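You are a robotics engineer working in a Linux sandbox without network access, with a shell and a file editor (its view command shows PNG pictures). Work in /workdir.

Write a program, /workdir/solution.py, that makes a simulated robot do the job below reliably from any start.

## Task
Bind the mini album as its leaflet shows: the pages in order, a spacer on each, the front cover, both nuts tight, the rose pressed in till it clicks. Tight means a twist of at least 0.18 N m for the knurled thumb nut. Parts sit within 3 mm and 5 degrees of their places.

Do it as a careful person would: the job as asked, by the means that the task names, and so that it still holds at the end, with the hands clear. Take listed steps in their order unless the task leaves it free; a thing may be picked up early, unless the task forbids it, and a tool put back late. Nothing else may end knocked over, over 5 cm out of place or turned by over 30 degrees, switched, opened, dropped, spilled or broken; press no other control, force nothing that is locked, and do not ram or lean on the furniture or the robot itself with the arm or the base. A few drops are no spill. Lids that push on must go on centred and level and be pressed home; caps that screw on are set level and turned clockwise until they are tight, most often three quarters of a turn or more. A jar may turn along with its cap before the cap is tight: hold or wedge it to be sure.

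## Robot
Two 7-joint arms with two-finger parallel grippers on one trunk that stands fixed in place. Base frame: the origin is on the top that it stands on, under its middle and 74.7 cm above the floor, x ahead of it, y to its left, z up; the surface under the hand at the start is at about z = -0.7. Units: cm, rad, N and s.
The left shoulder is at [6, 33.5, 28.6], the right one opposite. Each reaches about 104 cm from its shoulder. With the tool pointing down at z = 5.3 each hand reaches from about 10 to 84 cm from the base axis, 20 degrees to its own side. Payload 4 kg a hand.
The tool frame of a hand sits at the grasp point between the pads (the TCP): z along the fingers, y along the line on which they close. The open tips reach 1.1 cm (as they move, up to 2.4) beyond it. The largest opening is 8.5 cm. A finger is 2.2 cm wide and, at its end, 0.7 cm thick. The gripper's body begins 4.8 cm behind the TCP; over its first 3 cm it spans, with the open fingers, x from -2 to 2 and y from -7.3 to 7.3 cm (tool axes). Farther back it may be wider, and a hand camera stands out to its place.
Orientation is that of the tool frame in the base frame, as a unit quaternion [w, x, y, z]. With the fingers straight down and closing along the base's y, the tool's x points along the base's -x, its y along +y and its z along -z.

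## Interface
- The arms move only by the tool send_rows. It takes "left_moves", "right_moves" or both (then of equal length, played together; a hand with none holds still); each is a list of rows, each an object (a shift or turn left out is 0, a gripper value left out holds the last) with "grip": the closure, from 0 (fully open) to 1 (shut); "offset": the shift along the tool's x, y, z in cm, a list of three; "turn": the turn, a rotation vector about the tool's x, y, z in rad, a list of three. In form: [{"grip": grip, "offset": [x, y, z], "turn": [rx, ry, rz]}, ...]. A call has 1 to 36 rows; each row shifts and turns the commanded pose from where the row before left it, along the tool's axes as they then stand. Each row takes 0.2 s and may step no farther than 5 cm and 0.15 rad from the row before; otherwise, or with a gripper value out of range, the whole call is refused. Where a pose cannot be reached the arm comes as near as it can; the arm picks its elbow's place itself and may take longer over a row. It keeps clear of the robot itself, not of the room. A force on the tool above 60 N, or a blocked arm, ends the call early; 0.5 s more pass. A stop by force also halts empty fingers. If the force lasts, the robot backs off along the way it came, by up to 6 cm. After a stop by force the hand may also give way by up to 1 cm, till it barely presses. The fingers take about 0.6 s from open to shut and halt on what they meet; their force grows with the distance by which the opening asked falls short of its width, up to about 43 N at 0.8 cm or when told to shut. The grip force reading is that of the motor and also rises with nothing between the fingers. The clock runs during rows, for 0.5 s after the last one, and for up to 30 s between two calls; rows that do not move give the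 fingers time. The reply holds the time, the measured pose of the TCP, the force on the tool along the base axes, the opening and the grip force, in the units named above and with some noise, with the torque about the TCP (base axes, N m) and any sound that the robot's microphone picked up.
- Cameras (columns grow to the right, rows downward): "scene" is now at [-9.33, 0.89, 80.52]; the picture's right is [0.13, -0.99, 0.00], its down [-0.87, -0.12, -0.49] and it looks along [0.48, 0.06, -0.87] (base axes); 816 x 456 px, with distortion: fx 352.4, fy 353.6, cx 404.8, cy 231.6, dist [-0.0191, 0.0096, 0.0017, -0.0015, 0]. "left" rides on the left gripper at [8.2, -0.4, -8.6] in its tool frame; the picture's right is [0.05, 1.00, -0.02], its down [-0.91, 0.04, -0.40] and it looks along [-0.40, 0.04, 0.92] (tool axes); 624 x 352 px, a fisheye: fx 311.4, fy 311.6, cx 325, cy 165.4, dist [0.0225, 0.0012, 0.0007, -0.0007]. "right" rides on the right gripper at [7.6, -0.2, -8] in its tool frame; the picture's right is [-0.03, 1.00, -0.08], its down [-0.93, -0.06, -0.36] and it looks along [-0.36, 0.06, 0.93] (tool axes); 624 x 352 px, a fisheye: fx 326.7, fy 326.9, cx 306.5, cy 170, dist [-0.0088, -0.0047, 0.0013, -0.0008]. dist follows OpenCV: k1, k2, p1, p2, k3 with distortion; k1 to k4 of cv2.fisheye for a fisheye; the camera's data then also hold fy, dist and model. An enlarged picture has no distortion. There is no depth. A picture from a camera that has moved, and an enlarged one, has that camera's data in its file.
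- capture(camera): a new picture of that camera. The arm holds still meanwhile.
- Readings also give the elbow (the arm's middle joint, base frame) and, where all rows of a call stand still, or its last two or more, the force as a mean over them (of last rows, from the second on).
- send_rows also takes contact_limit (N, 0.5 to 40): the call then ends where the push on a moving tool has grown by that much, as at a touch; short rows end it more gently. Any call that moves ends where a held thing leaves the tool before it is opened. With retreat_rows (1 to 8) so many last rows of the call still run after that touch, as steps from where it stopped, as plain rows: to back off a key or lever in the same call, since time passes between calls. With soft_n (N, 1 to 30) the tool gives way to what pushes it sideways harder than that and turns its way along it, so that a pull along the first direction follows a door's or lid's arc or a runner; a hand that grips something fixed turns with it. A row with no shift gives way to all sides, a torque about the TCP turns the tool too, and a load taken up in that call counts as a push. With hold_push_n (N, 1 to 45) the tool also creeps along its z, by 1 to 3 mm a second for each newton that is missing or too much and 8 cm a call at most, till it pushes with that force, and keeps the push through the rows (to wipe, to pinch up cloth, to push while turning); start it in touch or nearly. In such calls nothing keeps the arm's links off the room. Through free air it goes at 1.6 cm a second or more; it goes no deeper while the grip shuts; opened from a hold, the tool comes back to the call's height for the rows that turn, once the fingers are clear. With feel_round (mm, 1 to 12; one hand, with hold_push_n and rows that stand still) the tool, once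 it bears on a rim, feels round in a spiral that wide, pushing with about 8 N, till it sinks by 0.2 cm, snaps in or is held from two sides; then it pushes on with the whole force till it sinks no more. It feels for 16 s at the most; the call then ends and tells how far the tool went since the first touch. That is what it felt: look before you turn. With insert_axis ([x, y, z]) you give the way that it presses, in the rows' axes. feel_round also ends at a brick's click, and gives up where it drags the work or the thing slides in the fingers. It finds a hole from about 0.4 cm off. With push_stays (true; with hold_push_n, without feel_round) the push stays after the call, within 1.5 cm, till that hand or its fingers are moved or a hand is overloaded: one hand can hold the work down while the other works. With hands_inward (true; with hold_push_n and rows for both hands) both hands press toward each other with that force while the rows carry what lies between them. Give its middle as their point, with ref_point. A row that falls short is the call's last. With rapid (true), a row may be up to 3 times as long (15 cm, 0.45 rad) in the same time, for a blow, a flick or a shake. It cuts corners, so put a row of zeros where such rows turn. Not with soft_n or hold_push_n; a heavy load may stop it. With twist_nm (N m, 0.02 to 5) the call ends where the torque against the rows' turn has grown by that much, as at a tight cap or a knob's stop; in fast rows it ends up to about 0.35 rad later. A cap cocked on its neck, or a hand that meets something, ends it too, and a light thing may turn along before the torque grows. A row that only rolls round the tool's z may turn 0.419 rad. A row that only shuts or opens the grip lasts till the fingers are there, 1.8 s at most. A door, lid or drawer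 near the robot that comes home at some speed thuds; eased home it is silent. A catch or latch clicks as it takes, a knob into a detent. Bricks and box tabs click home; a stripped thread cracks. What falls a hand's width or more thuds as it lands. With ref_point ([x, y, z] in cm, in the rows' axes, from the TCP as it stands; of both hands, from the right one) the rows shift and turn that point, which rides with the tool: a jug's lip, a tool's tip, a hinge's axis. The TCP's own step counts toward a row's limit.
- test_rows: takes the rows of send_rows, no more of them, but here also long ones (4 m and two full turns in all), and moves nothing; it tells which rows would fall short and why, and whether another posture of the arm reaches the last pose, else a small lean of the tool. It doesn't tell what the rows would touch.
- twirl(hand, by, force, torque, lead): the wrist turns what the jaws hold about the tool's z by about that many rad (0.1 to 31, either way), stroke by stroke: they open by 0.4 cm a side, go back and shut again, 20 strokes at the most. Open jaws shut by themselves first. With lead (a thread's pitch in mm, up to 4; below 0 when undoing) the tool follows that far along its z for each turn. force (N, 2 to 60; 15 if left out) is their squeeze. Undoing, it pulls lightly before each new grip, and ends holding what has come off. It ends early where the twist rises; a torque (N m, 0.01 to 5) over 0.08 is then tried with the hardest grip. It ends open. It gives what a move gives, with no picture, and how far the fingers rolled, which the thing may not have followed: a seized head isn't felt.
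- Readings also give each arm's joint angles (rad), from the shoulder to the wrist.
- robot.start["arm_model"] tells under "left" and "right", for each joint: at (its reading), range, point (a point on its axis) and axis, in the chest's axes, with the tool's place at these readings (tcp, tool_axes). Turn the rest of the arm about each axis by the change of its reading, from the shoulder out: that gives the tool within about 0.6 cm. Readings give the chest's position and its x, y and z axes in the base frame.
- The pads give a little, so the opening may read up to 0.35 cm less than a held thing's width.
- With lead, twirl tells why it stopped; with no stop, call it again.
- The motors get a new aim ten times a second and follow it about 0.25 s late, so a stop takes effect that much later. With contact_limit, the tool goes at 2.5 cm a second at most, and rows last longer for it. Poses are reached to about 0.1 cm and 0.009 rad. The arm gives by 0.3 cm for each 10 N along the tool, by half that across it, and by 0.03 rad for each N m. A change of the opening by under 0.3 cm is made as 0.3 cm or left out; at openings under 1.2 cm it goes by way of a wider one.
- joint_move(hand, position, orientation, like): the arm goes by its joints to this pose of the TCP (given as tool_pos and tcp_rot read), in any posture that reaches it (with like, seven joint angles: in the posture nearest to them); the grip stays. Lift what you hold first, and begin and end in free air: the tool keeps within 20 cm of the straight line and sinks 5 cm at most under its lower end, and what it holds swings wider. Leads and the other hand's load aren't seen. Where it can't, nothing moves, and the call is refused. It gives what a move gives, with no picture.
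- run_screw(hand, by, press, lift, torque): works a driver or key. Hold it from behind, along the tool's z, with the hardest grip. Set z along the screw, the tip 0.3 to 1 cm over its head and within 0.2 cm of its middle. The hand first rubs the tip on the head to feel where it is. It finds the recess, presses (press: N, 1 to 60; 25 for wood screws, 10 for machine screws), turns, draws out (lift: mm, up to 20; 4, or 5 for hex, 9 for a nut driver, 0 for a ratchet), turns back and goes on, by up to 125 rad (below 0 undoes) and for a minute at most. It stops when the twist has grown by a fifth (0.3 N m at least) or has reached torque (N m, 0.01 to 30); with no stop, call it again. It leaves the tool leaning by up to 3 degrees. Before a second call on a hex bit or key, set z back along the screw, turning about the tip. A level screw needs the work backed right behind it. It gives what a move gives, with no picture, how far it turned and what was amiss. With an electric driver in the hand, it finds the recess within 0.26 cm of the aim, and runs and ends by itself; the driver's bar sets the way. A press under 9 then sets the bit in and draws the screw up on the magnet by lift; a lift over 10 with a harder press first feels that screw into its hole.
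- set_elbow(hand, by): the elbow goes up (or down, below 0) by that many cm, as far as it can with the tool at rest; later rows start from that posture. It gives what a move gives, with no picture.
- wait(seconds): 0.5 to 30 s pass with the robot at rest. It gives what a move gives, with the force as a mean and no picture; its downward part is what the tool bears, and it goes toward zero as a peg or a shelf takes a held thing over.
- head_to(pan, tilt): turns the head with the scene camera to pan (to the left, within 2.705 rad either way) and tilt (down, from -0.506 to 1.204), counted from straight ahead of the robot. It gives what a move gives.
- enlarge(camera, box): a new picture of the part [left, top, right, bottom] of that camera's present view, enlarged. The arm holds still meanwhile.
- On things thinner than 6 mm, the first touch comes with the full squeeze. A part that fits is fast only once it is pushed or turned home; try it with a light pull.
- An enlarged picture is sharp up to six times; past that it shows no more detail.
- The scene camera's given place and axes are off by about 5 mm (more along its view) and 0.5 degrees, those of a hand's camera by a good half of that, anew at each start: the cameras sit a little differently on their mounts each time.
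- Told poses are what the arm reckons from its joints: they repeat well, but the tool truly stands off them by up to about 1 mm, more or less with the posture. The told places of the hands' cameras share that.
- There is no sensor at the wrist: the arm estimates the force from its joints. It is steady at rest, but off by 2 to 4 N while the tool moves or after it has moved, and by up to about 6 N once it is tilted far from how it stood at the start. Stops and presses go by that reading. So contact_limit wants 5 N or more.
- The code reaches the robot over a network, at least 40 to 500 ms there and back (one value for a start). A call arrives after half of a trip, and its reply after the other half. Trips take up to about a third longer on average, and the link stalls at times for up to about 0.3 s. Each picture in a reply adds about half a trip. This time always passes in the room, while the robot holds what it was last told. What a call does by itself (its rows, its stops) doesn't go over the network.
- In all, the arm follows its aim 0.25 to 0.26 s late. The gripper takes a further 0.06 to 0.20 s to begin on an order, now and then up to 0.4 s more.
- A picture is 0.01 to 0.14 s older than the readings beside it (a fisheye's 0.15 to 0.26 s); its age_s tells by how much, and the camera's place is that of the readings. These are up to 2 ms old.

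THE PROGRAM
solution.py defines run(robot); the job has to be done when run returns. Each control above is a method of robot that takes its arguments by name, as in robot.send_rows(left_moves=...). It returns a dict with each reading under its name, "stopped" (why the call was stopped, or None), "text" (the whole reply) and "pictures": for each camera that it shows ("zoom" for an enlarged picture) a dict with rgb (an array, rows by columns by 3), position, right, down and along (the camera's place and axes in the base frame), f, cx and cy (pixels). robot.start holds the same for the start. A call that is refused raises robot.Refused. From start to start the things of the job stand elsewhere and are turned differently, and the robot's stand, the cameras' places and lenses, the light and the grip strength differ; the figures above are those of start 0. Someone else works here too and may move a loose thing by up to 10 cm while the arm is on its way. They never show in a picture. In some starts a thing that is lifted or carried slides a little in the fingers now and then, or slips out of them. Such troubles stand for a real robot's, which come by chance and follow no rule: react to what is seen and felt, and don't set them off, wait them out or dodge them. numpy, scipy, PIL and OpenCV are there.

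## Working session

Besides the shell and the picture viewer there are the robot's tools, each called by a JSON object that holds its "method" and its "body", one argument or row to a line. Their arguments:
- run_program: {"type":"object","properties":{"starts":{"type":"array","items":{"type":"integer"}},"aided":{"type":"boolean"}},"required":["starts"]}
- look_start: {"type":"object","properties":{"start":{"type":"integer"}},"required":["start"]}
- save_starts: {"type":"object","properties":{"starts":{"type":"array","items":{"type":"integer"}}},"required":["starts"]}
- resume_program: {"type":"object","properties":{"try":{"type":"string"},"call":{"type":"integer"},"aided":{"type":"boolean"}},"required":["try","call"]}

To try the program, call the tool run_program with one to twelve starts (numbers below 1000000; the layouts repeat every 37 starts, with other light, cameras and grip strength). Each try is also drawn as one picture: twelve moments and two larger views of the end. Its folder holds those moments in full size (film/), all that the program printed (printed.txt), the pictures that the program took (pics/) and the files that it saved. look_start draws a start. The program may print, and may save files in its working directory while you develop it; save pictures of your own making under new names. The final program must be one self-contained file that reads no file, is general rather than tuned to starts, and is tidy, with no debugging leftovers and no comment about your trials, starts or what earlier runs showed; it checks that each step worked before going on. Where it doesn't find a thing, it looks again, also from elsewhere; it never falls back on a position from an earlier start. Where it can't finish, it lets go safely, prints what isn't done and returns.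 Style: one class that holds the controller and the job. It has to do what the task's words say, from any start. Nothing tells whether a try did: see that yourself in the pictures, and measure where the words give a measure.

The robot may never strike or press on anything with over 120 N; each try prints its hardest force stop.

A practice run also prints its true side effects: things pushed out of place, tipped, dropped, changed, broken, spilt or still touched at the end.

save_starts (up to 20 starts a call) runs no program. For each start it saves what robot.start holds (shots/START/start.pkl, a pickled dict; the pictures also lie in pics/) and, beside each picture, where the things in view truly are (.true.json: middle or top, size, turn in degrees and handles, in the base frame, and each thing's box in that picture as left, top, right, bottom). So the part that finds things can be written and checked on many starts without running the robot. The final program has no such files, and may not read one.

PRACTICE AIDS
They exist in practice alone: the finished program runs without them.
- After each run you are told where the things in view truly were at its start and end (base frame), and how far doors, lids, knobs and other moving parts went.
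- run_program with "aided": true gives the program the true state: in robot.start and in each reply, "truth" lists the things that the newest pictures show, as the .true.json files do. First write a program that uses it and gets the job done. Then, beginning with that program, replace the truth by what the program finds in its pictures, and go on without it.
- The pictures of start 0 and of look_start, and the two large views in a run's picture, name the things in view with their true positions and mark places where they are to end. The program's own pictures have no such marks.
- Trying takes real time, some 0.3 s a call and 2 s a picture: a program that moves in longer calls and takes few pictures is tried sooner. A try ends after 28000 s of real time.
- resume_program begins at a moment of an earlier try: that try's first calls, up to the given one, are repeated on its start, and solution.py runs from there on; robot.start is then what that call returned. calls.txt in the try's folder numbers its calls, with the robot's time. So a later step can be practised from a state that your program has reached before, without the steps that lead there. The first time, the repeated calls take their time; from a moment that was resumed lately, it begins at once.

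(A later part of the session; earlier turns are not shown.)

```bash
cd /workdir && sed -n 283,472p src/f_job.py
```

```text
                album = frame(eye + ratio * (album[:3, 3] - eye), (0, 0, yaw_of(album)))
                self.albums = dict.fromkeys(HANDS, album)
                self.bench = album @ frame(self.scale * BACK.middle)
                return
        raise Trouble("the back cover isn't to be seen")

    def read_leaflet(self):
        for side in (24, -24, 12, 36, 0):
            foot = self.bench @ frame((LEAFLET_FOOT + 1.3, side, -1), (0, LEAFLET_LEAN - np.pi / 2, 0))
            sheet = foot @ frame((20, 0, 0))
            self.turn_head(sheet[:3, 3])
            order = page_order(self.look("scene", sheet, (12, 28)), sheet)
            if order:
                self.turn_head(self.bench[:3, 3])
                return order
        raise Trouble("the leaflet can't be read")

    def calibrate(self):
        """Looks at the back cover's dotted paper from all round with each hand."""
        stations = [(-1.2, 0, 0, 0, 10), (0, 0, 2, 6, 12), (0, 0, -3, -6, 12), (0, 0, -5, 3, 18),
                    (0, 0, 4, -3, 18), (0, 0.3, 0, 0, 9.5), (0, -0.25, 0, 0, 10), (1.2, 0, 0, 0, 10)]
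        sightings = {hand: [] for hand in HANDS}
        for hand in HANDS:
            towards = self.bench[:3, 3] - self.chains[hand].points[1]
            side = np.arctan2(towards[1], towards[0]) + 1.3
            for turn, lean, x, y, z in stations:
                tips = self.bench[:3, 3] + apply(yawed(side + turn), (x - z * np.tan(lean), y, z))
                try:
                    self.go_over([hand_pose(tips, side + turn, lean)], [hand])
                except Trouble:
                    continue
                view = self.look(hand, self.bench, 9.5)
                found = find(view, "back cover", self.albums[hand], self.scale, 3, 0.05, (1, 1, 0.03, 0.05))
                sightings[hand] += [(view, seen.pose) for seen in found]
            if len(sightings[hand]) < 5:
                raise Trouble(f"the {hand} hand's camera doesn't make out the back cover")
            self.whites[hand] = np.mean([paper_white(view, pose, self.scale) for view, pose in sightings[hand]], 0)
        corrections, self.albums, self.scale = calibration(sightings, self.scale)
        self.corrections.update(corrections)
        self.albums = {hand: frame(album[:3, 3], (0, 0, yaw_of(album))) for hand, album in self.albums.items()}
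        self.bench = self.seat_pose(BACK.middle)

    def survey(self):
        """Finds the album and sets the cameras right; gives the order of the pages."""
        self.park()
        self.find_album()
        order = self.read_leaflet()
        self.calibrate()
        return order

    # ------------------------------------------------------------ fetching a part

    def lying(self, kind, x, y):
        """The pose of a part that lies at that place of the bench."""
        height = kind.thickness - BACK.thickness + (0.7 if kind.card else 0)
        return self.bench @ frame((x, y, self.scale * height)) @ frame(-self.scale * kind.middle)

    def search(self, name):
        """Yields lists of such things as they seem to lie about: as the head sees them, then the hands.

        One that may have fallen is sought on and near the album first, where it would be in the way."""
        kind = THINGS[name][0]
        most, side = (1 if kind.card else 5), (30 if kind is PAGE else -30)
        first, spots = (-10, side), list(product((-10, 6), (-44, -22, 0, 22, 44)))
        sides = (0, side, -side) if kind is ROSE or self.last_seen is not None else (side, 0, -side)
        areas = [(self.lying(kind, -2, y), np.array([21, 24])) for y in sides]
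        if self.last_seen is not None:
            areas.insert(0, (raised(self.lying(kind, 0, 0), self.stack_height()), 8))
            first = np.minimum(apply(inverse(self.bench), self.last_seen)[:2], (8, np.inf))
            spots.append(first)
        self.park()
        found = []
        for guess, reach in areas:
            view = self.look("scene", guess @ frame(self.scale * kind.middle), np.maximum(reach + 1.5, 16))
            found += find_anyhow(view, name, guess, self.scale, reach, most)
            yield distinct(seen for seen in found if seen.name == name)
        yield sorted(found, key=lambda seen: -seen.share)
        for x, y in sorted(spots, key=lambda spot: length(np.subtract(spot, first))):
            middle = apply(self.bench, (x, y, 0))
            try:
                self.go_over([hand_pose(middle, side, lean) @ frame((0, 0, -20))
                              for side in np.arange(8) * np.pi / 4 for lean in (0, -0.3)])
            except Trouble:
                continue
            self.open_to(FULL_OPENING)
            view = self.look(self.hand, frame(middle), 17)
            yield find_anyhow(view, name, self.lying(kind, x, y), self.scale, 15, most)

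    def plan_grasp(self, sightings, seat):
        """The easiest way to take one of these things and set it on its seat, or to turn it over; or None."""
        name, poses = sightings[0].name, [seen.pose for seen in sightings]
        kind = THINGS[name][0]
        count = 8 if kind.tipped else 4 if kind is NUT else max(1, kind.symmetry)
        turns = np.arange(count) * 2 * np.pi / count
        ways = np.array([apart(pose, self.bench) for pose in poses])
        spot, cramped = self.turning_place(kind, turns) if kind.tipped else (None, np.zeros(count))
        best = SimpleNamespace(cost=np.inf)
        for (drawback, grasp, parting), hand in product(grasps(kind, self.scale), HANDS):
            if drawback > best.cost:
                break
            place = spot if kind.tipped else self.seat_pose(seat, hand)
            goals = [place @ yawed(turn) @ parting for turn in turns]
            joints, strain = self.postures(hand, [pose @ grasp for pose in poses] + goals)
            picks, places = np.split(joints.reshape(-1, 7), [2 * len(poses)])
            pick_cost, place_cost = np.split(strain.ravel(), [2 * len(poses)])
            pick_cost += np.repeat([self.misgiving(hand, pose @ grasp) for pose in poses], 2)
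            pick_cost += np.repeat(0.5 * (ways - ways.min()), 2) + np.abs(picks - self.joints(hand)).max(1)
            place_cost += np.repeat(cramped, 2)
            cost = drawback + pick_cost[:, None] + place_cost + 2 * np.abs(picks[:, None] - places).max(2)
            i, j = np.unravel_index(cost.argmin(), cost.shape)
            if cost[i, j] < best.cost:
                best = SimpleNamespace(cost=cost[i, j], name=name, hand=hand, grasp=grasp, pose=poses[i // 2],
                                       joints=picks[i], turn=turns[j // 2], place=place, goal=goals[j // 2])
        return best if np.isfinite(best.cost) else None

    def turning_place(self, kind, turns):
        """The roomiest free place to turn a part over, and a cost for leaning in on it from each side."""
        places = [self.lying(kind, x, y) for x, y in self.vacated]
        poses = [place @ hand_pose((0, 0, 0), turn, 1.0) for place in places for turn in turns]
        strain = np.min([self.postures(hand, poses)[1] for hand in HANDS], (0, 2)).clip(0, 50).reshape(-1, len(turns))
        best = strain.sum(1).argmin()
        return places[best], strain[best] - strain[best].min()

    def misgiving(self, hand, tool):
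        """A cost for a grasp that brushes the album, or is like those that have come to nothing in this step."""
        brushing = (FINGER_BALLS[:, 3] - self.from_album(apply(tool, FINGER_BALLS[:, :3]))).clip(0).max()
        return 100 * brushing + sum(3 * (hand == hand_before) + 4 * (tool[:3, 1] @ before[:3, 1]) ** 4
                                    for hand_before, before in self.attempted if apart(tool, before) < 1.8)

    def look_at(self, name, guess, swing, play, needed=LIKELY):
        """The thing of that name if the hand's camera sees it at about that pose, else None."""
        kind = THINGS[name][0]
        view = self.look(self.hand, guess @ frame(self.scale * kind.middle), self.scale * kind.half + 1)
        return next(iter(find(view, name, guess, self.scale, 1, swing, play, 1, needed)), None)

    def look_around(self, name, guess):
        """The thing of that name, however it lies, that the hand's camera sees nearest to the guess, or None."""
        kind = THINGS[name][0]
        view = self.look(self.hand, guess @ frame(self.scale * kind.middle), self.scale * kind.half + 3)
        found = find_anyhow(view, name, guess, self.scale, 3, 2 - kind.card, expected=True)
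        return min(found, key=lambda seen: apart(seen.pose, guess), default=None)

    def whereabouts(self, name, ruled_out):
        """Sightings of such things away from the places ruled out: the upright ones, else one that isn't."""
        for found in self.search(name):
            found = [seen for seen in found if not over_any(seen.pose, ruled_out)]
            if found:
                return [seen for seen in found if seen.name == name] or found[:1]
        raise Trouble(f"no {name} is to be seen within reach")

    def approach(self, name, seat, seen):
        """Brings a hand over a thing of that name that isn't yet in the album; gives the plan of the grasp."""
        in_album = [self.seat_pose(place) for place, other in self.laid.items() if other == name]
        mistaken, about = [], []
        for _ in range(10):
            if not seen:
                about = self.whereabouts(name, in_album + mistaken + self.spares)
            sightings = [seen] if seen else about
            plan, seen = self.plan_grasp(sightings, seat), None
            if plan is None:
                mistaken += [sighting.pose for sighting in sightings]
                continue
            self.attempted.append((plan.hand, plan.pose @ plan.grasp))
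            self.travel(plan.hand, plan.joints, self.cleared(raised(plan.pose @ plan.grasp, 5)))
            self.open_to(FULL_OPENING)
            seen = self.look_around(plan.name, plan.pose)
            if not seen or over_any(seen.pose, in_album):
                mistaken.append(plan.pose)
                seen = None
            elif (seen.name == plan.name and apart(seen.pose, plan.pose) < 2
                  and length(turn_of(inverse(plan.pose) @ seen.pose)) < 0.2):
                plan.spares = sorted((other.pose for other in about), key=lambda pose: apart(pose, seen.pose))[1:]
                plan.pose = seen.pose
                return plan
        raise Trouble(f"the {name} isn't where it was seen")

    def pick_up(self, plan):
        name, kind = plan.name, THINGS[plan.name][0]
        width = self.scale * kind.width
        self.last_seen = apply(plan.pose, self.scale * kind.middle)
        self.open_to(width + (1.4 if kind.card else 0.8))
        self.slide(plan.pose @ raised(plan.grasp, 2))
        play = (0.5, 0.1, 0.005 if kind.round else 0.05, 0.1 if kind.symmetry else 0.001)
        seen = self.look_at(name, plan.pose, 0.1, play)
        if not seen:
            raise Trouble(f"the {name} is no longer where it was")
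        pose = levelled(seen.pose, self.scale * kind.grip) if tilt_of(seen.pose) < 0.03 else seen.pose
        self.slide(pose @ raised(plan.grasp, 1.2))
        short = self.lower(1.2, 6, pose[:3, 2])
        if short > 0.25:
```

```bash
cd /workdir && cat src/a_geom.py src/b_arm.py src/c_see.py
```

```text
"""Binds the mini album: pages and spacers on the posts, front cover, two nuts, the rose.

Units are cm, rad, N and s. Poses are 4x4 matrices in the robot's base frame.
"""
import re
from collections import namedtuple
from itertools import combinations, islice, product
from types import SimpleNamespace

import cv2
import numpy as np
from scipy.optimize import least_squares
from scipy.spatial.distance import cdist
from scipy.spatial.transform import Rotation

HANDS = ("left", "right")


# ---------------------------------------------------------------- poses

def frame(position=(0, 0, 0), turn=(0, 0, 0)):
    """The pose with this position and this rotation vector."""
    pose = np.eye(4)
    pose[:3, :3] = cv2.Rodrigues(np.array(turn, float))[0]
    pose[:3, 3] = position
    return pose


def yawed(angle):
    return frame(turn=(0, 0, angle))


def raised(pose, height):
    return frame((0, 0, height)) @ pose


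def inverse(pose):
    return np.linalg.inv(pose)


def apply(pose, points):
    return np.asarray(points, float) @ pose[:3, :3].T + pose[:3, 3]


def turn_of(pose):
    return Rotation.from_matrix(pose[:3, :3]).as_rotvec()


def yaw_of(pose):
    return np.arctan2(pose[1, 0] - pose[0, 1], pose[0, 0] + pose[1, 1])


def tilt_of(pose):
    return np.arccos(np.clip(pose[2, 2], -1, 1))


def levelled(pose, point=(0, 0, 0)):
    """The pose with its tilt taken out, about a point of its own."""
    return frame(apply(pose, point), (0, 0, yaw_of(pose))) @ frame(-np.array(point))


def length(vectors):
    return np.linalg.norm(vectors, axis=-1)


def apart(a, b):
    return length(a[:3, 3] - b[:3, 3])


def over_any(pose, others):
    return any(length((pose - other)[:2, 3]) < 1.5 for other in others)


def wrapped(angle):
    return (angle + np.pi) % (2 * np.pi) - np.pi


def hand_pose(tips, side, lean=0.0):
    """The tool pointing down with its fingertips at a point, its camera towards the azimuth
    'side', and leaning away from that side about the line on which the fingers close."""
    return (frame(tips, (0, 0, side)) @ frame(turn=(0, -lean, 0)) @ frame(turn=(np.pi, 0, 0))
            @ frame((0, 0, -FINGERTIP)))


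def rows_of(shifts, turns):
    """Rows in the controller's own steps, rounded so that no error adds up."""
    shifts, turns = (np.diff(np.cumsum(steps, 0).round(digits), axis=0, prepend=0).round(digits).tolist()
                     for steps, digits in ((shifts, 2), (turns, 3)))
    return [{"offset": shift, "turn": turn} for shift, turn in zip(shifts, turns)]


def grip_row(opening):
    return {"grip": float(np.clip(1 - opening / FULL_OPENING, 0, 1))}


# ---------------------------------------------------------------- the arms

FINGERTIP = 2.38        # how far the nearly shut fingertips reach beyond the TCP
FINGER_HALF_WIDTH = 1.1
FULL_OPENING = 8.5
WRIST = 30.95           # from the wrist joint to the TCP
HAND_BALLS = np.array([[0, 0, -23, 4.8], [0, 0, -15, 5.0], [5, 0, -16, 4.5], [0, 0, -9, 4.3],
                       [8, 0, -9, 3.3], [0, 0, -5.5, 2.3], [0, 3.5, -4.5, 2.8], [0, -3.5, -4.5, 2.8]])
BALL_RADII = np.concatenate([[6.0, 6.0, 6.5, 5.5, 5.0, 5.5], HAND_BALLS[:, 3]])
LEAST_GAPS = np.array([1.5] * 6 + [0.5] * len(HAND_BALLS))
FINGER_BALLS = np.array([[0, 2.2, 1.4, 1.3], [0, -2.2, 1.4, 1.3], [0, 2.6, -1, 1.8], [0, -2.6, -1, 1.8], [4, 0, -3, 1]])
TRUNK_BALLS = np.array([[-2, 0, z, 7.0] for z in range(5, 90, 10)])


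def other_hand(hand):
    return HANDS[hand == "left"]


def arm_chain(model, chest):
    """The arm's joints as screws in the base frame."""
    axes = np.array(model["axis"]) @ chest[:3, :3].T
    axes /= length(axes)[:, None]
    cross = np.array([np.cross(np.eye(3), axis) for axis in axes])
    tool = frame(model["tcp"])
    tool[:3, :3] = np.array(model["tool_axes"]).T
    return SimpleNamespace(at=np.array(model["at"]), range=np.array(model["range"]), cross=cross,
                           points=apply(chest, model["point"]), tool=chest @ tool,
                           sense=np.sign(axes[0, 2]))


def forward(chain, joints):
    """For rows of joint angles: the tool's poses and the middles of the balls that cover the arm."""
    angles = np.atleast_2d(joints) - chain.at
    moved = np.tile(np.eye(4), (len(angles), 1, 1))
    points = []
    for point, cross, angle in zip(chain.points, chain.cross, angles.T[:, :, None, None]):
        points.append(moved[:, :3, :3] @ point + moved[:, :3, 3])
        step = np.tile(np.eye(4), (len(angles), 1, 1))
        step[:, :3, :3] += np.sin(angle) * cross + (1 - np.cos(angle)) * (cross @ cross)
        step[:, :3, 3] = point - step[:, :3, :3] @ point
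        moved = moved @ step
    tools = moved @ chain.tool
    shoulder, elbow, wrist = points[1], points[3], points[5]
    links = ([shoulder + share * (elbow - shoulder) for share in (0.5, 0.75, 1)]
             + [elbow + share * (wrist - elbow) for share in (0.35, 0.7, 1)])
    hand = HAND_BALLS[:, :3] @ tools[:, :3, :3].transpose(0, 2, 1) + tools[:, None, :3, 3]
    return tools, np.concatenate([np.stack(links, 1), hand], 1)


def joint_room(chain, joints):
    return np.minimum(joints - chain.range[:, 0], chain.range[:, 1] - joints)


def first_guesses(chain, pose):
    """Two rough elbow-up postures for a pose, with the last joint wound either way."""
    shoulder, elbow, wrist = chain.points[[1, 3, 5]]
    upper, fore = length(elbow - shoulder), length(wrist - elbow)
    reach = pose[:3, 3] - WRIST * pose[:3, 2] - shoulder
    span = np.clip(length(reach), 25, upper + fore - 1)
    azimuth = np.arctan2(reach[1], reach[0])
    bend = np.arccos((span ** 2 - upper ** 2 - fore ** 2) / (2 * upper * fore))
    stoop = (np.arctan2(length(reach[:2]), reach[2])
             - np.arctan2(fore * np.sin(bend), upper + fore * np.cos(bend)))
    pitch = np.arctan2(pose[:2, 2] @ [np.cos(azimuth), np.sin(azimuth)], pose[2, 2]) % (2 * np.pi)
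    roll = chain.sense * wrapped(np.arctan2(pose[1, 0], pose[0, 0]) - azimuth)
    guesses = []
    for wound in (roll, roll - np.copysign(2 * np.pi, roll)):
        last = np.clip(wound, -2.7, 2.7)
        spill = np.clip(wound - last, -0.8, 0.8)
        guesses.append([chain.sense * azimuth - spill, stoop, -spill, bend, spill / 2,
                        pitch - stoop - bend, last])
    return guesses


def solve_postures(chain, poses, seeds, clearance, rounds=30, steered=True):
    """Joint angles for each pose that keep off the joints' ends and the surroundings or, if not
    'steered', that the arm comes to by the least motion, as it does when it follows rows.

    Gives the angles and how strained each posture is: infinite where it can't be taken."""
    poses, seeds = np.array(poses), np.array(seeds, float)
    wanted_room = np.array([0.4, 0.3, 0.4, 0.05, 0.4, 0.15, 0.4])
    nudges = np.vstack([np.zeros(7), 1e-4 * np.eye(7)])

    def misfit(joints, targets):
        tools, balls = forward(chain, joints)
        turn = 0.5 * np.cross(tools[:, :3, :3], targets[:, :3, :3], axis=1).sum(2)
        gaps = clearance(balls)
        return np.hstack([10 * (tools[:, :3, 3] - targets[:, :3, 3]), 300 * turn,
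                          8 * np.maximum(0, wanted_room - joint_room(chain, joints)),
                          0.6 * np.maximum(0, 4 - gaps) + 2 * np.maximum(0, LEAST_GAPS + 1 - gaps),
                          0.5 * joints[:, [2, 4]]]), tools, gaps

    joints = seeds.copy()
    for _ in range(rounds):
        errors = misfit((joints[:, None] + nudges).reshape(-1, 7), np.repeat(poses, 8, 0))[0]
        errors = errors.reshape(len(joints), 8, -1)[..., :None if steered else 6]
        slopes = (errors[:, 1:] - errors[:, :1]) / 1e-4
        step = np.linalg.solve(slopes @ slopes.transpose(0, 2, 1) + 4 * np.eye(7),
                               slopes @ errors[:, 0, :, None])[..., 0]
        joints -= step / np.maximum(1, np.abs(step).max(1, keepdims=True) / (0.3 if steered else 0.1))
    errors, tools, gaps = misfit(joints, poses)
    sound = ((np.abs(tools - poses)[:, :3, 3].max(1) < 0.15)
             & (np.abs(tools - poses)[:, :3, :3].max((1, 2)) < 0.02)
             & (joint_room(chain, joints).min(1) > 0.03) & (gaps > LEAST_GAPS).all(1))
    return joints, np.where(sound, (errors[:, 6:] ** 2).sum(1), np.inf)


# ---------------------------------------------------------------- pictures

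def view_of(picture, correction=np.eye(4), white=np.full(3, 255.0)):
    """A picture with its camera's pose; 'correction' is the camera's true seat in its told one,
    'white' the colour in which it shows white paper."""
    pose = frame(picture["position"])
    pose[:3, :3] = np.array([picture["right"], picture["down"], picture["along"]]).T
    return SimpleNamespace(rgb=picture["rgb"].astype(np.float32), told=pose, pose=pose @ correction,
                           focal=np.array([picture["f"], picture.get("fy", picture["f"])]),
                           centre=np.array([picture["cx"], picture["cy"]]),
                           model=picture.get("model"), dist=picture.get("dist"), white=white, hidden=None)


def project(view, points):
    x, y, z = np.moveaxis(apply(inverse(view.pose), points), -1, 0)
    if view.model == "fisheye":
        radius = np.hypot(x, y) + 1e-9
        angle = np.arctan2(radius, z)
        gain = angle * np.polyval([*view.dist[::-1], 1], angle ** 2) / radius
        u, v = x * gain, y * gain
    else:
        u, v = x / np.maximum(z, 0.1), y / np.maximum(z, 0.1)
    if view.model == "radial":
        k1, k2, p1, p2, k3 = view.dist
        r2 = np.minimum(u * u + v * v, 4)
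        gain = np.polyval([k3, k2, k1, 1], r2)
        u, v = (u * gain + 2 * p1 * u * v + p2 * (r2 + 2 * u * u),
                v * gain + 2 * p2 * u * v + p1 * (r2 + 2 * v * v))
    return np.stack([u, v], -1) * view.focal + view.centre


def in_picture(view, pixels):
    return ((pixels > 2) & (pixels < np.array(view.rgb.shape[1::-1]) - 3)).all(-1)


def sample(image, pixels):
    """The colours at a two-dimensional array of pixel places."""
    pixels = np.clip(pixels, -1e4, 1e4).astype(np.float32)
    return cv2.remap(image, pixels, None, cv2.INTER_LINEAR, borderMode=cv2.BORDER_REPLICATE)


def flattened(view, plane, half, cell):
    """The xy plane of a pose as seen square on; rows run along its x, columns along its y."""
    counts = np.ceil(np.broadcast_to(half, 2) / cell).astype(int)
    grid = np.mgrid[-counts[0]:counts[0] + 1, -counts[1]:counts[1] + 1, :1][..., 0] * cell
    pixels_a_cell = cell * view.focal[0] / apart(view.pose, plane)
    smooth = cv2.GaussianBlur(view.rgb, (0, 0), max(0.5, 0.4 * pixels_a_cell))
    return sample(smooth, project(view, apply(plane, np.moveaxis(grid, 0, -1))))


def find_edges(view, pose, edges, span):
    """Looks across each drawn edge, 'span' cm either way, for the picture's own edge.

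    Gives its pixel, the direction across it, and its strength (0 where there is none)."""
    points = apply(pose, edges[:, :3])
    pixels = project(view, points)
    along = project(view, apply(pose, edges[:, :3] + 0.01 * edges[:, 3:6])) - pixels
    across = along[:, ::-1] * [1, -1] / (length(along)[:, None] + 1e-12)
    reach = max(2.5, span * view.focal[0] / np.median(length(points - view.pose[:3, 3])))
    offsets = np.arange(-np.ceil(reach) - 1.5, np.ceil(reach) + 1.6, 0.5)
    profiles = sample(cv2.GaussianBlur(view.rgb, (0, 0), 0.8),
                      pixels[:, None] + offsets[:, None] * across[:, None])
    slopes = (profiles[:, 2:] - profiles[:, :-2]) / (profiles.mean((1, 2), keepdims=True) + 30)
    offsets = offsets[1:-1]
    strength = length(slopes) * (slopes.sum(2) * edges[:, 6:] >= 0)
    before, here, after = strength[:, :-2], strength[:, 1:-1], strength[:, 2:]
    peaks = (here >= before) & (here > after) & (here > 0.025)
    best = np.argmax(peaks * np.sqrt(here) * np.exp(-(offsets[1:-1] / reach) ** 2), 1)
    before, here, after, peak = (a[np.arange(len(best)), best] for a in (before, here, after, peaks))
    offset = offsets[best + 1] + peak * 0.25 * (after - before) / (np.abs(2 * here - before - after) + 1e-9)
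    return pixels + offset[:, None] * across, across, here * peak * in_picture(view, pixels)
```

```bash
cd /workdir && cat dev/full.py dev/hook.py dev/odd.py dev/lg.sh dev/mk.py dev/ed.py; cat dev/drop.py
```

```text
def _truths(b):
    T=[t for t in b.now.get('truth',[]) if t['name'].startswith(('knurl','album front','resin')) and t['centre'][2]>b.bench[2,3]+3]
    return [(t['name'][:5],t['centre'],t['yaw'],t['foot_top_z'],t['tilt']) for t in T]
def _roll(b,r,o,a):
    h=b.hand; log('roll %.1f %.2f -> %.2f'%(o,a,r),'q7 %.2f q3 %.2f'%(b.joints()[6],b.joints()[2]),'w',b.opening(),b.now[h+'_grip_force'],'F',b.now[h+'_ft_force'],'Tz',b.twist(),'tips',np.round(apply(inverse(b.albums[h])@b.tool(),(0,0,FINGERTIP)),2),'room %.1f'%b.clearance(h)(forward(b.chains[h],b.joints())[1]).min())
wrap('roll',_roll)
wrap('is_tight',lambda b,r,*a: log('is_tight',r,b.twist()))
wrap('push',lambda b,r,*a,**k: log('push',a,k,b.now[b.hand+'_ft_force'],'tips',np.round(apply(inverse(b.albums[b.hand])@b.tool(),(0,0,FINGERTIP)),2),b.clicked))
wrap('release',lambda b,r: abs((b.tool()-b.aim)[2,3])>0.15 and log('AIM OFF',(b.tool()-b.aim)[:3,3]))
wrap('inspect',lambda b,r,name,seat,*a: (name in('nut','rose') or r is None) and log('inspect',name,P(r),_truths(b)))
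wrap('press_on',lambda b,r,*a: log('push: press_on',a,'%.2f'%r))
_n=[0]
wrap('thread',lambda b,r,*a: _n[0]>1 and log('catch: threaded at try',_n[0]),lambda b,*a: _n.__setitem__(0,0))
wrap('line_up',lambda b,r,g: (_n.__setitem__(0,_n[0]+1), log('lined up',P(b.tool()@b.load.hold,g))))
def experiment(b):
    if STATE is None: b.order=b.persist(b.survey); b.k=0
    steps=b.steps(b.order)
    try:
        for b.k in range(b.k,len(steps)):
            if SKIP(b.k,steps[b.k][0]): continue
            checkpoint(b,'%d %s %s'%(b.k,steps[b.k][0],time.strftime('%H:%M:%S')))
            b.persist(*steps[b.k][1:])
    except Trouble as t: log('GIVING UP',t); print('GIVING UP',t)
    checkpoint(b,'end '+time.strftime('%H:%M:%S')); b.stand_clear()
SKIP=lambda k,w: False


# ================= development hooks
import pickle, time, base64, functools
np.set_printoptions(precision=3, suppress=True, linewidth=200)
_LOG = open('log.txt', 'w'); _S = SimpleNamespace(calls=0, pics=0, depth=0, b=None, store=[])
def log(*a): print('%4d %6.1f' % (_S.calls, _S.b.now['time_s']), ' ' * _S.depth, *a, file=_LOG, flush=True)
def P(p, ref=None):
    if p is None: return 'None'
    if ref is not None: p = inverse(ref) @ p
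    return '%s %s' % (np.round(p[:3, 3], 2), np.round(turn_of(p), 3))
def wrap(name, after=None, before=None):
    if not hasattr(AlbumBinder, name): return
    f = getattr(AlbumBinder, name)
    def g(self, *a, **k):
        if before: before(self, *a, **k)
        try: r = f(self, *a, **k)
        except Trouble as t:
            if not getattr(t, 'seen', 0): t.seen = 1; log('TROUBLE in', name, t)
            raise
        if after: after(self, r, *a, **k)
        return r
    setattr(AlbumBinder, name, g)
def _call(self, r, control, **k):
    _S.calls += 1
    ex = [l for l in r['text'].split('\n') if not l.startswith(('left_', 'right_', 'chest', 'head', 'time_s', 'hardest')) and 'joints allow' not in l]
    if ex and control not in ('enlarge', 'capture', 'head_to'): log(control, [e[:230] for e in ex], self.hand and self.now[self.hand + '_ft_force'])
    if self.hand and self.albums and control in ('send_rows', 'joint_move'):
        B = apply(inverse(self.bench), forward(self.chains[self.hand], self.joints())[1][0]); x, y, z = B.T
        g = np.minimum(SIDE_WALLS - np.abs(y), np.maximum((LEAFLET_FOOT - x) * np.cos(LEAFLET_LEAN) + z * np.sin(LEAFLET_LEAN), z - LEAFLET_TOP)) - BALL_RADII
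        if g.min() < 0.5: log('FORCED ROOM %.1f ball %d' % (g.min(), g.argmin()))
def _look(self, v, camera, *a, **k):
    v.id = _S.pics; _S.pics += 1
    pic = dict(self.now['pictures']['zoom']); cv2.imwrite('v%03d.png' % v.id, pic.pop('rgb')[:, :, ::-1])
    _S.store.append(dict(pic=pic, camera=camera, corr=self.corrections[camera], white=self.whites[camera], scale=self.scale, call=_S.calls,
                         tool=self.hand and self.tool(), opening=self.hand and self.opening(), fits=[], truth=self.now.get('truth'), albums=dict(self.albums)))
_fit = fit
_KN = {id(v): k for k, v in list(globals().items()) if isinstance(v, SimpleNamespace) and hasattr(v, 'draw')}
_KN.update({id(THINGS[n][0]): n for f in FACES for n in f[1:]})
def fit(view, kind, pose, *a, **k):
    r = _fit(view, kind, pose, *a, **k)
    _S.store[view.id]['fits'].append((_KN[id(kind)], r[0], float(r[1]), pose))
    if _KN[id(kind)] in ('POSTS',) and (len(_S.store[view.id]['fits'])<2 or r[1]>0.55): log('fit v%d' % view.id, _KN[id(kind)], '%.2f' % r[1], P(r[0], pose))
    return r
def shares(): return sorted([round(f[2], 2) for f in _S.store[-1]['fits']])[::-1][:3]
wrap('call', _call); wrap('look', _look)
wrap('look_at', lambda s, r, name, guess, *a, **k: log('look_at v%d' % (_S.pics - 1), name, shares(), P(r and r.pose, guess), '| album:', P(r and r.pose, s.albums[s.hand])))
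wrap('look_around', lambda s, r, name, guess: log('look_at v%d' % (_S.pics - 1), r.name if r else name, shares(), P(r and r.pose, guess), '| album:', P(r and r.pose, s.albums[s.hand]), 'MOVED face' if r and r.name != name else ''))
wrap('plan_grasp', lambda s, r, poses, *a, **k: log('plan NONE', [(p.name, P(p.pose)) for p in poses]) if r is None else log('plan', len(poses), 'FORCED turn of ' + r.name if THINGS[r.name][0].tipped else '', r.hand, 'cost %.1f side %.2f lean %.2f shift %.1f turn %.2f' % (r.cost, np.arctan2(r.grasp[1,0],r.grasp[0,0]), np.arcsin(r.grasp[2,0]), r.grasp[0,3]-s.scale*THINGS[r.name][0].grip[0], r.turn), P(r.pose, s.albums[r.hand])))
wrap('lower', lambda s, r, d, *a, **k: log('lower %.2f short %.2f' % (d, r), s.now[s.hand + '_ft_force'], 'err', (s.tool() - s.aim)[:3, 3]))
wrap('open_to', lambda s, r, o: o == 0 and log('shut', s.opening(), s.now[s.hand + '_grip_force'], s.now[s.hand + '_ft_force']))
wrap('swing', lambda s, r, q, *a: np.abs(s.joints() - q).max() > 0.25 and log('swing off', s.joints() - q))
wrap('read_leaflet', lambda s, r: log(r))
wrap('find_album', lambda s, r: log('album', P(s.bench), s.scale))
wrap('calibrate', lambda s, r: [log('cal', h, P(s.corrections[h]), P(s.albums[h]), '%.4f' % s.scale, s.whites[h]) for h in HANDS])
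def checkpoint(b, tag):
    log('==== checkpoint', tag, 'cpu %.0f' % time.process_time())
    d = {k: v for k, v in b.__dict__.items() if k not in ('robot', 'view', 'now', 'lenses')}
    if b.load: d['load'] = SimpleNamespace(**{**b.load.__dict__, 'kind': None})
    d['now'] = {k: v for k, v in b.now.items() if k not in ('pictures', 'truth')}
    d['lenses'] = {c: SimpleNamespace(**{**l.__dict__, 'rgb': l.rgb[:, :, :0], 'hidden': None}) for c, l in b.lenses.items()}
    pickle.dump(d, open('state_%d.pkl' % _S.calls, 'wb'))
def binder(robot, state=None):
    if state is None: b = AlbumBinder(robot)
    else:
        b = AlbumBinder.__new__(AlbumBinder); b.__dict__.update(pickle.loads(base64.b64decode(state[1]))); b.robot = robot
        b.now.update(robot.start); _S.calls = state[0]
        if b.load: b.load.kind = THINGS[b.load.name][0]
    _S.b = b
    return b
def run(robot):
    try: experiment(binder(robot, STATE))
    finally: pickle.dump(_S.store, open('store.pkl', 'wb'))
def truths(b, *names):
    for t in b.now.get('truth', []):
        if t['name'].startswith(names): log('   truth', {k: v for k, v in t.items() if k not in ('box', 'size')})

wrap('pick_up'); wrap('fetch'); wrap('lay_in'); wrap('tighten'); wrap('press_rose')
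def _ws(b,r,name,out):
    if b.last_seen is not None:
        key={'nut':'knurl','rose':'resin','spacer':'spine','front cover':'album front'}.get(name,name.split()[0])
        log('FORCED search v%d'%(_S.pics-1),[(s.name,'%.2f'%s.share) for s in r],[(apply(inverse(b.bench),t['centre']).round(1).tolist(),t['tilt']) for t in b.now.get('truth',[]) if t['name'].startswith(key) and (t['tilt']>2 or length((t['centre']-b.last_seen)[:2])<6)])
wrap('whereabouts',_ws)
"prints the unusual lines of logs"
import sys,re,glob,subprocess,ast
import numpy as np
for pat in sys.argv[1:]:
  for run in sorted(glob.glob('/workdir/runs/'+pat)):
    out=['--- '+run.split('/')[-1]]; step=''; shown=''; held=False; t0=0
    for l in open(run+'/log.txt'):
        l=l.rstrip(); odd=False
        if 'checkpoint' in l:
            t=float(l.split()[1])
            if step and t-t0>(125 if 'tightening' in step else 75): out.append('  (%s took %.0f s)'%(step,t-t0))
            t0=t; step=re.sub(r' \d\d:.*','',l.split('checkpoint')[1]).replace('laying in the ',''); held=False
            if 'end' in step: out.append(l)
            continue
        if re.search('TROUBLE|GIVING|AIM OFF|None|NONE|heard|left the tool|push|is_tight True|FORCED|MOVED|catch|leant|struck',l): odd=True
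        m=re.search(r'look_at v\d+ ([a-z ]+) (\[.*?\]) \[(.*?)\] \[(.*?)\]',l)
        if m:
            sh=max(ast.literal_eval(m[2]) or [0]); d=np.array(m[3].split(),float); r=np.array(m[4].split(),float)
            if sh<{'rose':0.55,'front cover':0.75,'nut':0.78}.get(m[1],0.87): odd=True
            if held and m[1]!='front cover' and (np.abs(d).max()>(0.3 if 'page' in m[1] else 0.15) or np.abs(r).max()>0.03) or np.abs(r[:2]).max()>0.05: odd=True
        if re.search(r'  shut',l): held=True
        m=re.search(r'lower ([\d.]+) short ([-\d.]+)',l)
        if m and float(m[2])>(0.4 if re.search('nut|rose',step) else 0.1): odd=True
        m=re.search(r'POSTS ([\d.]+)',l)
        if m and float(m[1])<0.7: odd=True
        m=re.search(r'cost ([\d.]+)',l)
        if m and float(m[1])>14: odd=True
        if 'stopped' in l and 'as much as was asked' not in l: odd=True
        if odd:
            if shown!=step: out.append(' #'+step); shown=step
            out.append(l)
    print(subprocess.run(['/workdir/dev/lg.sh','165'],input='\n'.join(out),text=True,capture_output=True).stdout,end='')
#!/bin/bash
# compact log filter
sed -E "s/the force on the tool changed by as much as was asked.*got\"/TOUCH/; s/\{'name': '//; s/'centre'://; s/'foot_top_z'/z/; s/ +/ /g; s/'//g; s/; the commanded pose is now the measured one//; s/knurled thumb //; s/album front //; s/\[ /[/g" | cut -c1-${1:-230}
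import sys,glob,base64,re
src=''.join(open(f).read() for f in sorted(glob.glob('/workdir/src/[a-z]_*.py')))
if len(sys.argv)>1:
    st='None'
    if len(sys.argv)>2: st=repr((int(re.findall(r'state_(\d+)',sys.argv[2])[0]),base64.b64encode(open(sys.argv[2],'rb').read())))
    src+=open('/workdir/dev/hook.py').read()+'STATE = '+st+'\n'+open(sys.argv[1]).read()
open('/workdir/solution.py','w').write(src); compile(src,'solution.py','exec')
import glob
def sub(a,b,count=1):
    fs=[f for f in glob.glob('/workdir/src/*.py') if a in open(f).read()]
    assert len(fs)==1,(fs,a)
    s=open(fs[0]).read(); assert count is None or s.count(a)==count,(s.count(a),a); open(fs[0],'w').write(s.replace(a,b))
def redef(head,new):
    "replaces the function or method that starts with head"
    fs=[f for f in glob.glob('/workdir/src/*.py') if head in open(f).read()]
    assert len(fs)==1,(fs,head)
    L=open(fs[0]).read().split('\n'); I=[i for i,l in enumerate(L) if head in l]; assert len(I)==1,head; i=I[0]
    ind=len(L[i])-len(L[i].lstrip()); j=i+1
    while j<len(L) and (not L[j].strip() or len(L[j])-len(L[j].lstrip())>ind): j+=1
    if new.strip():
        while not L[j-1].strip(): j-=1
        L[i:j]=new.strip('\n').split('\n')
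    else: del L[i:j]
    open(fs[0],'w').write('\n'.join(L))
def _truths(b):
    T=[t for t in b.now.get('truth',[]) if t['name'].startswith(('knurl','album front','resin')) and t['centre'][2]>b.bench[2,3]+3]
    return [(t['name'][:5],t['centre'],t['yaw'],t['foot_top_z'],t['tilt']) for t in T]
def _roll(b,r,o,a):
    h=b.hand; log('roll %.1f %.2f -> %.2f'%(o,a,r),'q7 %.2f q3 %.2f'%(b.joints()[6],b.joints()[2]),'w',b.opening(),b.now[h+'_grip_force'],'F',b.now[h+'_ft_force'],'Tz',b.twist(),'tips',np.round(apply(inverse(b.albums[h])@b.tool(),(0,0,FINGERTIP)),2),'room %.1f'%b.clearance(h)(forward(b.chains[h],b.joints())[1]).min())
wrap('roll',_roll)
wrap('is_tight',lambda b,r,*a: log('is_tight',r,b.twist()))
wrap('push',lambda b,r,*a,**k: log('push',a,k,b.now[b.hand+'_ft_force'],'tips',np.round(apply(inverse(b.albums[b.hand])@b.tool(),(0,0,FINGERTIP)),2),b.clicked))
wrap('release',lambda b,r: abs((b.tool()-b.aim)[2,3])>0.15 and log('AIM OFF',(b.tool()-b.aim)[:3,3]))
wrap('inspect',lambda b,r,name,seat,*a: (name in('nut','rose') or r is None) and log('inspect',name,P(r),_truths(b)))
wrap('press_on',lambda b,r,*a: log('push: press_on',a,'%.2f'%r))
_n=[0]
wrap('thread',lambda b,r,*a: _n[0]>1 and log('catch: threaded at try',_n[0]),lambda b,*a: _n.__setitem__(0,0))
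wrap('line_up',lambda b,r,g: (_n.__setitem__(0,_n[0]+1), log('lined up',P(b.tool()@b.load.hold,g))))
def experiment(b):
    if STATE is None: b.order=b.persist(b.survey); b.k=0
    steps=b.steps(b.order)
    try:
        for b.k in range(b.k,len(steps)):
            if SKIP(b.k,steps[b.k][0]): continue
            checkpoint(b,'%d %s %s'%(b.k,steps[b.k][0],time.strftime('%H:%M:%S')))
            b.persist(*steps[b.k][1:])
    except Trouble as t: log('GIVING UP',t); print('GIVING UP',t)
    checkpoint(b,'end '+time.strftime('%H:%M:%S')); b.stand_clear()
SKIP=lambda k,w: False
_D=SimpleNamespace(k=-1,n=0,rng=None)
def _drop(b,goal):
    if _D.rng is None: _D.rng=np.random.default_rng(int(abs(b.bench[0,3])*1e4))
    name=b.load.name
    if _D.k!=b.k: _D.k=b.k; _D.n=2 if name in('nut','rose') else int(_D.rng.random()<0.35)
    if _D.n<=0: return
    _D.n-=1; f=_D.rng.uniform(0,0.85)
    over=raised(goal,1.5)@inverse(b.load.hold); q,s=b.postures(b.hand,[over]); q=q[0][(s[0]+2*np.abs(q[0]-b.joints()).max(-1)).argmin()]
    mid=b.joints()+f*(q-b.joints()); T=forward(b.chains[b.hand],mid)[0][0]
    T=frame((*T[:2,3],b.aim[2,3]+f*(over-b.aim)[2,3]))@yawed(yaw_of(T@inverse(b.aim)))@frame(turn=turn_of(b.aim)+_D.rng.normal(0,0.05,3))
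    try: b.go_over([T],[b.hand])
    except Trouble:
        if not b.load: raise
    log('FORCED drop of',name,'%.2f'%f,P(b.tool()@b.load.hold,b.bench))
    d=(over-b.aim)[:3,3]*(1,1,0); d=d/length(d)*_D.rng.uniform(0.1,1.0)@b.aim[:3,:3]
    rows=rows_of([d]*4,[np.zeros(3)]*4); rows[0].update(grip_row(b.load.width+0.5)); b.play(rows); r=b.play([grip_row(0)]); b.arrived(r,b.tool())
wrap('carry_beside',None,_drop)
```

```bash
cd /workdir && ls runs | tail -15; grep -h -E "roll|is_tight|checkpoint.*nut" runs/025*113*/log.txt | dev/lg.sh 150 | head -70
```

```text
024_start51
024_start60
025_start112
025_start113
025_start115
025_start117
025_start118
025_start119
025_start120
025_start121
025_start122
025_start123
026_start1
026_start9
027_start120
 502 895.0 ==== checkpoint 11 setting on the first nut 08:59:05 cpu 42
 536 956.4 ==== checkpoint 12 tightening the first nut 09:01:03 cpu 46
 543 972.9 roll 3.5 -2.50 -> -2.50 q7 -1.75 q3 0.96 w 3.49 0.2 F [0.8, 1.1, -0.7] Tz 0.01 tips [-3.46 -0.01 6.21] room 4.1
 544 978.0 roll 2.3 5.00 -> 5.00 q7 1.46 q3 -1.26 w 2.48 17.1 F [-1.2, 3.1, -2.1] Tz 0.06 tips [-3.45 0.03 6.18] room 4.3
 545 983.1 roll 3.5 -5.00 -> -5.00 q7 -1.49 q3 1.29 w 3.49 0.0 F [-2.5, 1.4, -1.6] Tz 0.03 tips [-3.39 -0.05 6.21] room -1.4
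 546 989.0 roll 2.3 5.00 -> 5.00 q7 1.45 q3 -1.27 w 2.48 17.1 F [1.1, 2.4, 1.6] Tz 0.09 tips [-3.44 0.01 6.16] room 4.3
 547 993.9 roll 3.5 -5.00 -> -5.00 q7 -1.40 q3 1.41 w 3.49 0.1 F [-0.9, 2.4, -1.5] Tz -0.04 tips [-3.52 -0.05 6.21] room -4.0
 548 999.1 roll 2.3 5.00 -> 5.00 q7 1.49 q3 -1.23 w 2.44 17.7 F [3.3, 3.2, -1.7] Tz -0.03 tips [-3.46 0.02 6.14] room 4.3
 549 1004.2 roll 3.5 -5.00 -> -5.00 q7 -1.40 q3 1.40 w 3.49 0.0 F [-0.5, 1.8, -3.6] Tz 0.02 tips [-3.47 -0.05 6.2 ] room -3.7
 550 1009.1 roll 2.3 5.00 -> 5.00 q7 1.46 q3 -1.26 w 2.48 16.6 F [1.8, 4.3, -0.4] Tz 0.07 tips [-3.46 -0.01 6.16] room 4.3
 551 1014.9 roll 3.5 -5.00 -> -5.00 q7 -1.46 q3 1.31 w 3.53 0.1 F [-1.2, 0.9, -2.0] Tz -0.33 tips [-3.52 -0.04 6.26] room -2.0
 552 1020.1 roll 2.3 5.00 -> 5.00 q7 1.40 q3 -1.34 w 2.48 16.8 F [1.5, 2.7, 0.3] Tz 0.04 tips [-3.43 0.03 6.19] room 4.3
 553 1025.1 roll 3.5 -5.00 -> -5.00 q7 -1.48 q3 1.31 w 3.53 0.1 F [-0.9, 2.1, -1.2] Tz 0.08 tips [-3.39 -0.03 6.24] room -1.8
 554 1030.5 roll 2.3 5.00 -> 5.00 q7 1.49 q3 -1.23 w 2.52 17.0 F [-0.1, 3.1, -1.0] Tz -0.04 tips [-3.46 0.01 6.18] room 4.3
 555 1035.7 roll 3.5 -5.00 -> -5.00 q7 -1.41 q3 1.40 w 3.53 0.0 F [-0.2, 1.6, -0.8] Tz 0.03 tips [-3.45 0.01 6.23] room -3.6
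 556 1041.2 roll 2.3 5.00 -> 5.00 q7 1.49 q3 -1.24 w 2.52 16.9 F [-1.8, 1.2, -1.8] Tz -0.17 tips [-3.44 0.06 6.21] room 4.4
 557 1046.3 roll 3.5 -5.00 -> -5.00 q7 -1.43 q3 1.37 w 3.44 0.0 F [-0.5, 0.8, -2.6] Tz -0.16 tips [-3.49 0. 6.23] room -3.2
 558 1051.4 roll 2.3 5.00 -> 5.00 q7 1.40 q3 -1.34 w 2.52 17.6 F [0.5, 2.9, -0.8] Tz 0.04 tips [-3.41 0.05 6.18] room 4.3
 559 1056.4 roll 3.5 -5.00 -> -5.00 q7 -1.47 q3 1.31 w 3.44 0.1 F [1.0, 0.6, -1.7] Tz 0.05 tips [-3.46 -0.05 6.22] room -1.8
 560 1061.4 roll 2.3 5.00 -> 5.00 q7 1.49 q3 -1.23 w 2.48 17.3 F [-2.2, 3.7, 2.0] Tz -0.17 tips [-3.49 0.04 6.24] room 4.4
 561 1066.7 roll 3.5 -5.00 -> -5.00 q7 -1.41 q3 1.40 w 3.53 0.0 F [-1.0, 1.3, -1.6] Tz -0.1 tips [-3.39 -0.04 6.23] room -3.7
 562 1072.6 roll 2.3 5.00 -> 5.00 q7 1.48 q3 -1.24 w 2.48 15.9 F [-1.5, 4.3, 0.1] Tz 0.0 tips [-3.53 0.05 6.27] room 4.4
 564 1075.5 roll 0.0 0.03 -> 0.03 q7 1.49 q3 -1.24 w 2.48 29.8 F [-0.6, 2.6, -1.5] Tz 0.31 tips [-3.48 0.06 6.16] room 4.3
 565 1076.9 is_tight True -0.09
 567 1081.2 roll 3.5 -2.50 -> -2.50 q7 0.44 q3 0.65 w 3.49 0.0 F [-0.3, 1.3, -1.4] Tz 0.04 tips [-3.4 -0.02 8.97] room 6.9
 570 1084.3 ==== checkpoint 13 setting on the second nut 09:12:16 cpu 47
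 604 1146.4 ==== checkpoint 14 tightening the second nut 09:14:52 cpu 51
 611 1160.3 roll 3.5 -2.50 -> -2.50 q7 -1.60 q3 1.19 w 3.49 0.1 F [-0.8, 1.6, -1.4] Tz -0.02 tips [3.47 -0.01 6.21] room 3.0
 612 1165.4 roll 2.3 5.00 -> 5.00 q7 1.58 q3 -1.18 w 2.52 17.5 F [0.9, 1.8, -1.5] Tz -0.14 tips [3.51 0.04 6.17] room 4.4
 613 1170.5 roll 3.5 -5.00 -> -5.00 q7 -1.56 q3 1.26 w 3.44 0.1 F [0.4, 1.3, -1.5] Tz -0.04 tips [3.52 0.02 6.26] room 2.0
 614 1175.6 roll 2.3 5.00 -> 5.00 q7 1.53 q3 -1.25 w 2.56 17.3 F [-0.8, 3.7, -2.4] Tz 0.07 tips [3.55 0.01 6.18] room 4.3
 615 1180.7 roll 3.5 -5.00 -> -5.00 q7 -1.53 q3 1.31 w 3.44 0.1 F [0.4, 0.9, 0.9] Tz 0.0 tips [3.49 -0.08 6.24] room 1.5
 616 1186.5 roll 2.3 5.00 -> 5.00 q7 1.54 q3 -1.25 w 2.56 17.0 F [1.6, 2.5, -1.1] Tz -0.14 tips [3.5 0.03 6.18] room 4.4
 617 1192.2 roll 3.5 -5.00 -> -5.00 q7 -1.54 q3 1.28 w 3.49 0.0 F [-0.3, 2.9, -2.2] Tz 0.01 tips [3.41 0.06 6.23] room 1.9
 618 1197.6 roll 2.3 5.00 -> 5.00 q7 1.57 q3 -1.20 w 2.56 17.5 F [0.0, 1.5, 2.3] Tz 0.13 tips [3.45 0.04 6.19] room 4.3
 619 1202.8 roll 3.5 -5.00 -> -5.00 q7 -1.52 q3 1.30 w 3.49 0.1 F [0.3, 2.2, -0.8] Tz -0.07 tips [3.45 0.03 6.25] room 1.9
 620 1207.9 roll 2.3 5.00 -> 5.00 q7 1.51 q3 -1.28 w 2.56 17.5 F [-1.2, 2.3, 1.3] Tz -0.03 tips [3.5 0.03 6.22] room 4.4
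 621 1212.9 roll 3.5 -5.00 -> -5.00 q7 -1.50 q3 1.35 w 3.49 0.0 F [-0.2, 0.1, -1.6] Tz -0.13 tips [3.46 0.01 6.3 ] room 1.3
 622 1218.1 roll 2.3 5.00 -> 5.00 q7 1.52 q3 -1.28 w 2.6 17.3 F [-0.6, 3.5, -0.4] Tz -0.2 tips [3.47 0.02 6.18] room 4.4
 623 1223.3 roll 3.5 -5.00 -> -5.00 q7 -1.51 q3 1.32 w 3.53 0.0 F [-0.9, 1.7, -0.9] Tz -0.12 tips [3.45 -0.01 6.21] room 1.6
 624 1228.3 roll 2.3 5.00 -> 5.00 q7 1.54 q3 -1.24 w 2.6 17.0 F [0.2, -0.8, 0.0] Tz 0.03 tips [3.51 0.04 6.16] room 4.3
 625 1233.3 roll 3.5 -5.00 -> -5.00 q7 -1.52 q3 1.32 w 3.53 0.1 F [-1.4, 0.4, -0.7] Tz -0.06 tips [3.51 0.04 6.22] room 1.6
 626 1238.5 roll 2.3 5.00 -> 5.00 q7 1.54 q3 -1.24 w 2.6 17.4 F [-0.6, 1.0, -0.9] Tz -0.04 tips [3.54 0.08 6.19] room 4.4
 627 1243.5 roll 3.5 -5.00 -> -5.00 q7 -1.52 q3 1.31 w 3.53 0.1 F [-1.6, 2.4, -1.8] Tz 0.2 tips [3.54 -0.03 6.25] room 1.6
 628 1249.3 roll 2.3 5.00 -> 5.00 q7 1.53 q3 -1.25 w 2.56 17.1 F [1.9, 1.9, 0.1] Tz 0.3 tips [3.52 0.02 6.18] room 4.4
 629 1254.5 roll 3.5 -5.00 -> -5.00 q7 -1.52 q3 1.31 w 3.49 0.0 F [0.4, 1.7, -0.5] Tz 0.11 tips [3.48 -0.08 6.16] room 1.6
 630 1260.2 roll 2.3 5.00 -> 5.00 q7 1.52 q3 -1.27 w 2.56 17.9 F [-3.4, 3.1, 0.0] Tz 0.17 tips [3.39 -0.02 6.23] room 4.4
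 632 1264.1 roll 0.0 0.03 -> 0.03 q7 1.52 q3 -1.27 w 2.56 29.5 F [-1.3, 1.8, -1.8] Tz 0.46 tips [3.52 0. 6.13] room 4.3
 633 1265.5 is_tight True -0.24
 635 1269.8 roll 3.5 -2.50 -> -2.50 q7 0.44 q3 0.62 w 3.44 0.1 F [0.8, 2.7, -2.1] Tz 0.02 tips [3.41 -0.05 8.9 ] room 6.8
 638 1273.0 ==== checkpoint 15 trying the first nut again 09:28:27 cpu 52
 647 1299.8 roll 0.0 0.03 -> 0.03 q7 0.02 q3 0.01 w 2.48 30.0 F [-0.6, 1.5, -0.5] Tz 0.47 tips [-3.46 0.04 6.23] room 4.4
 648 1301.2 is_tight True 0.04
 650 1303.9 roll 3.5 -0.00 -> -0.00 q7 0.02 q3 0.00 w 3.49 0.1 F [-0.5, 1.4, -2.2] Tz -0.18 tips [-3.46 -0. 8.9 ] room 6.8
 653 1307.1 ==== checkpoint 16 trying the second nut again 09:29:20 cpu 52
 662 1332.1 roll 0.0 0.03 -> 0.03 q7 -0.01 q3 -0.02 w 2.56 30.2 F [-0.5, 0.0, -1.7] Tz 0.8 tips [3.49 -0.01 6.22] room 4.4
 663 1333.5 is_tight True -0.01
 665 1336.2 roll 3.5 -0.00 -> -0.00 q7 0.01 q3 -0.04 w 3.49 0.1 F [-1.3, 0.9, -1.9] Tz -0.21 tips [3.48 0.01 8.92] room 6.8
```

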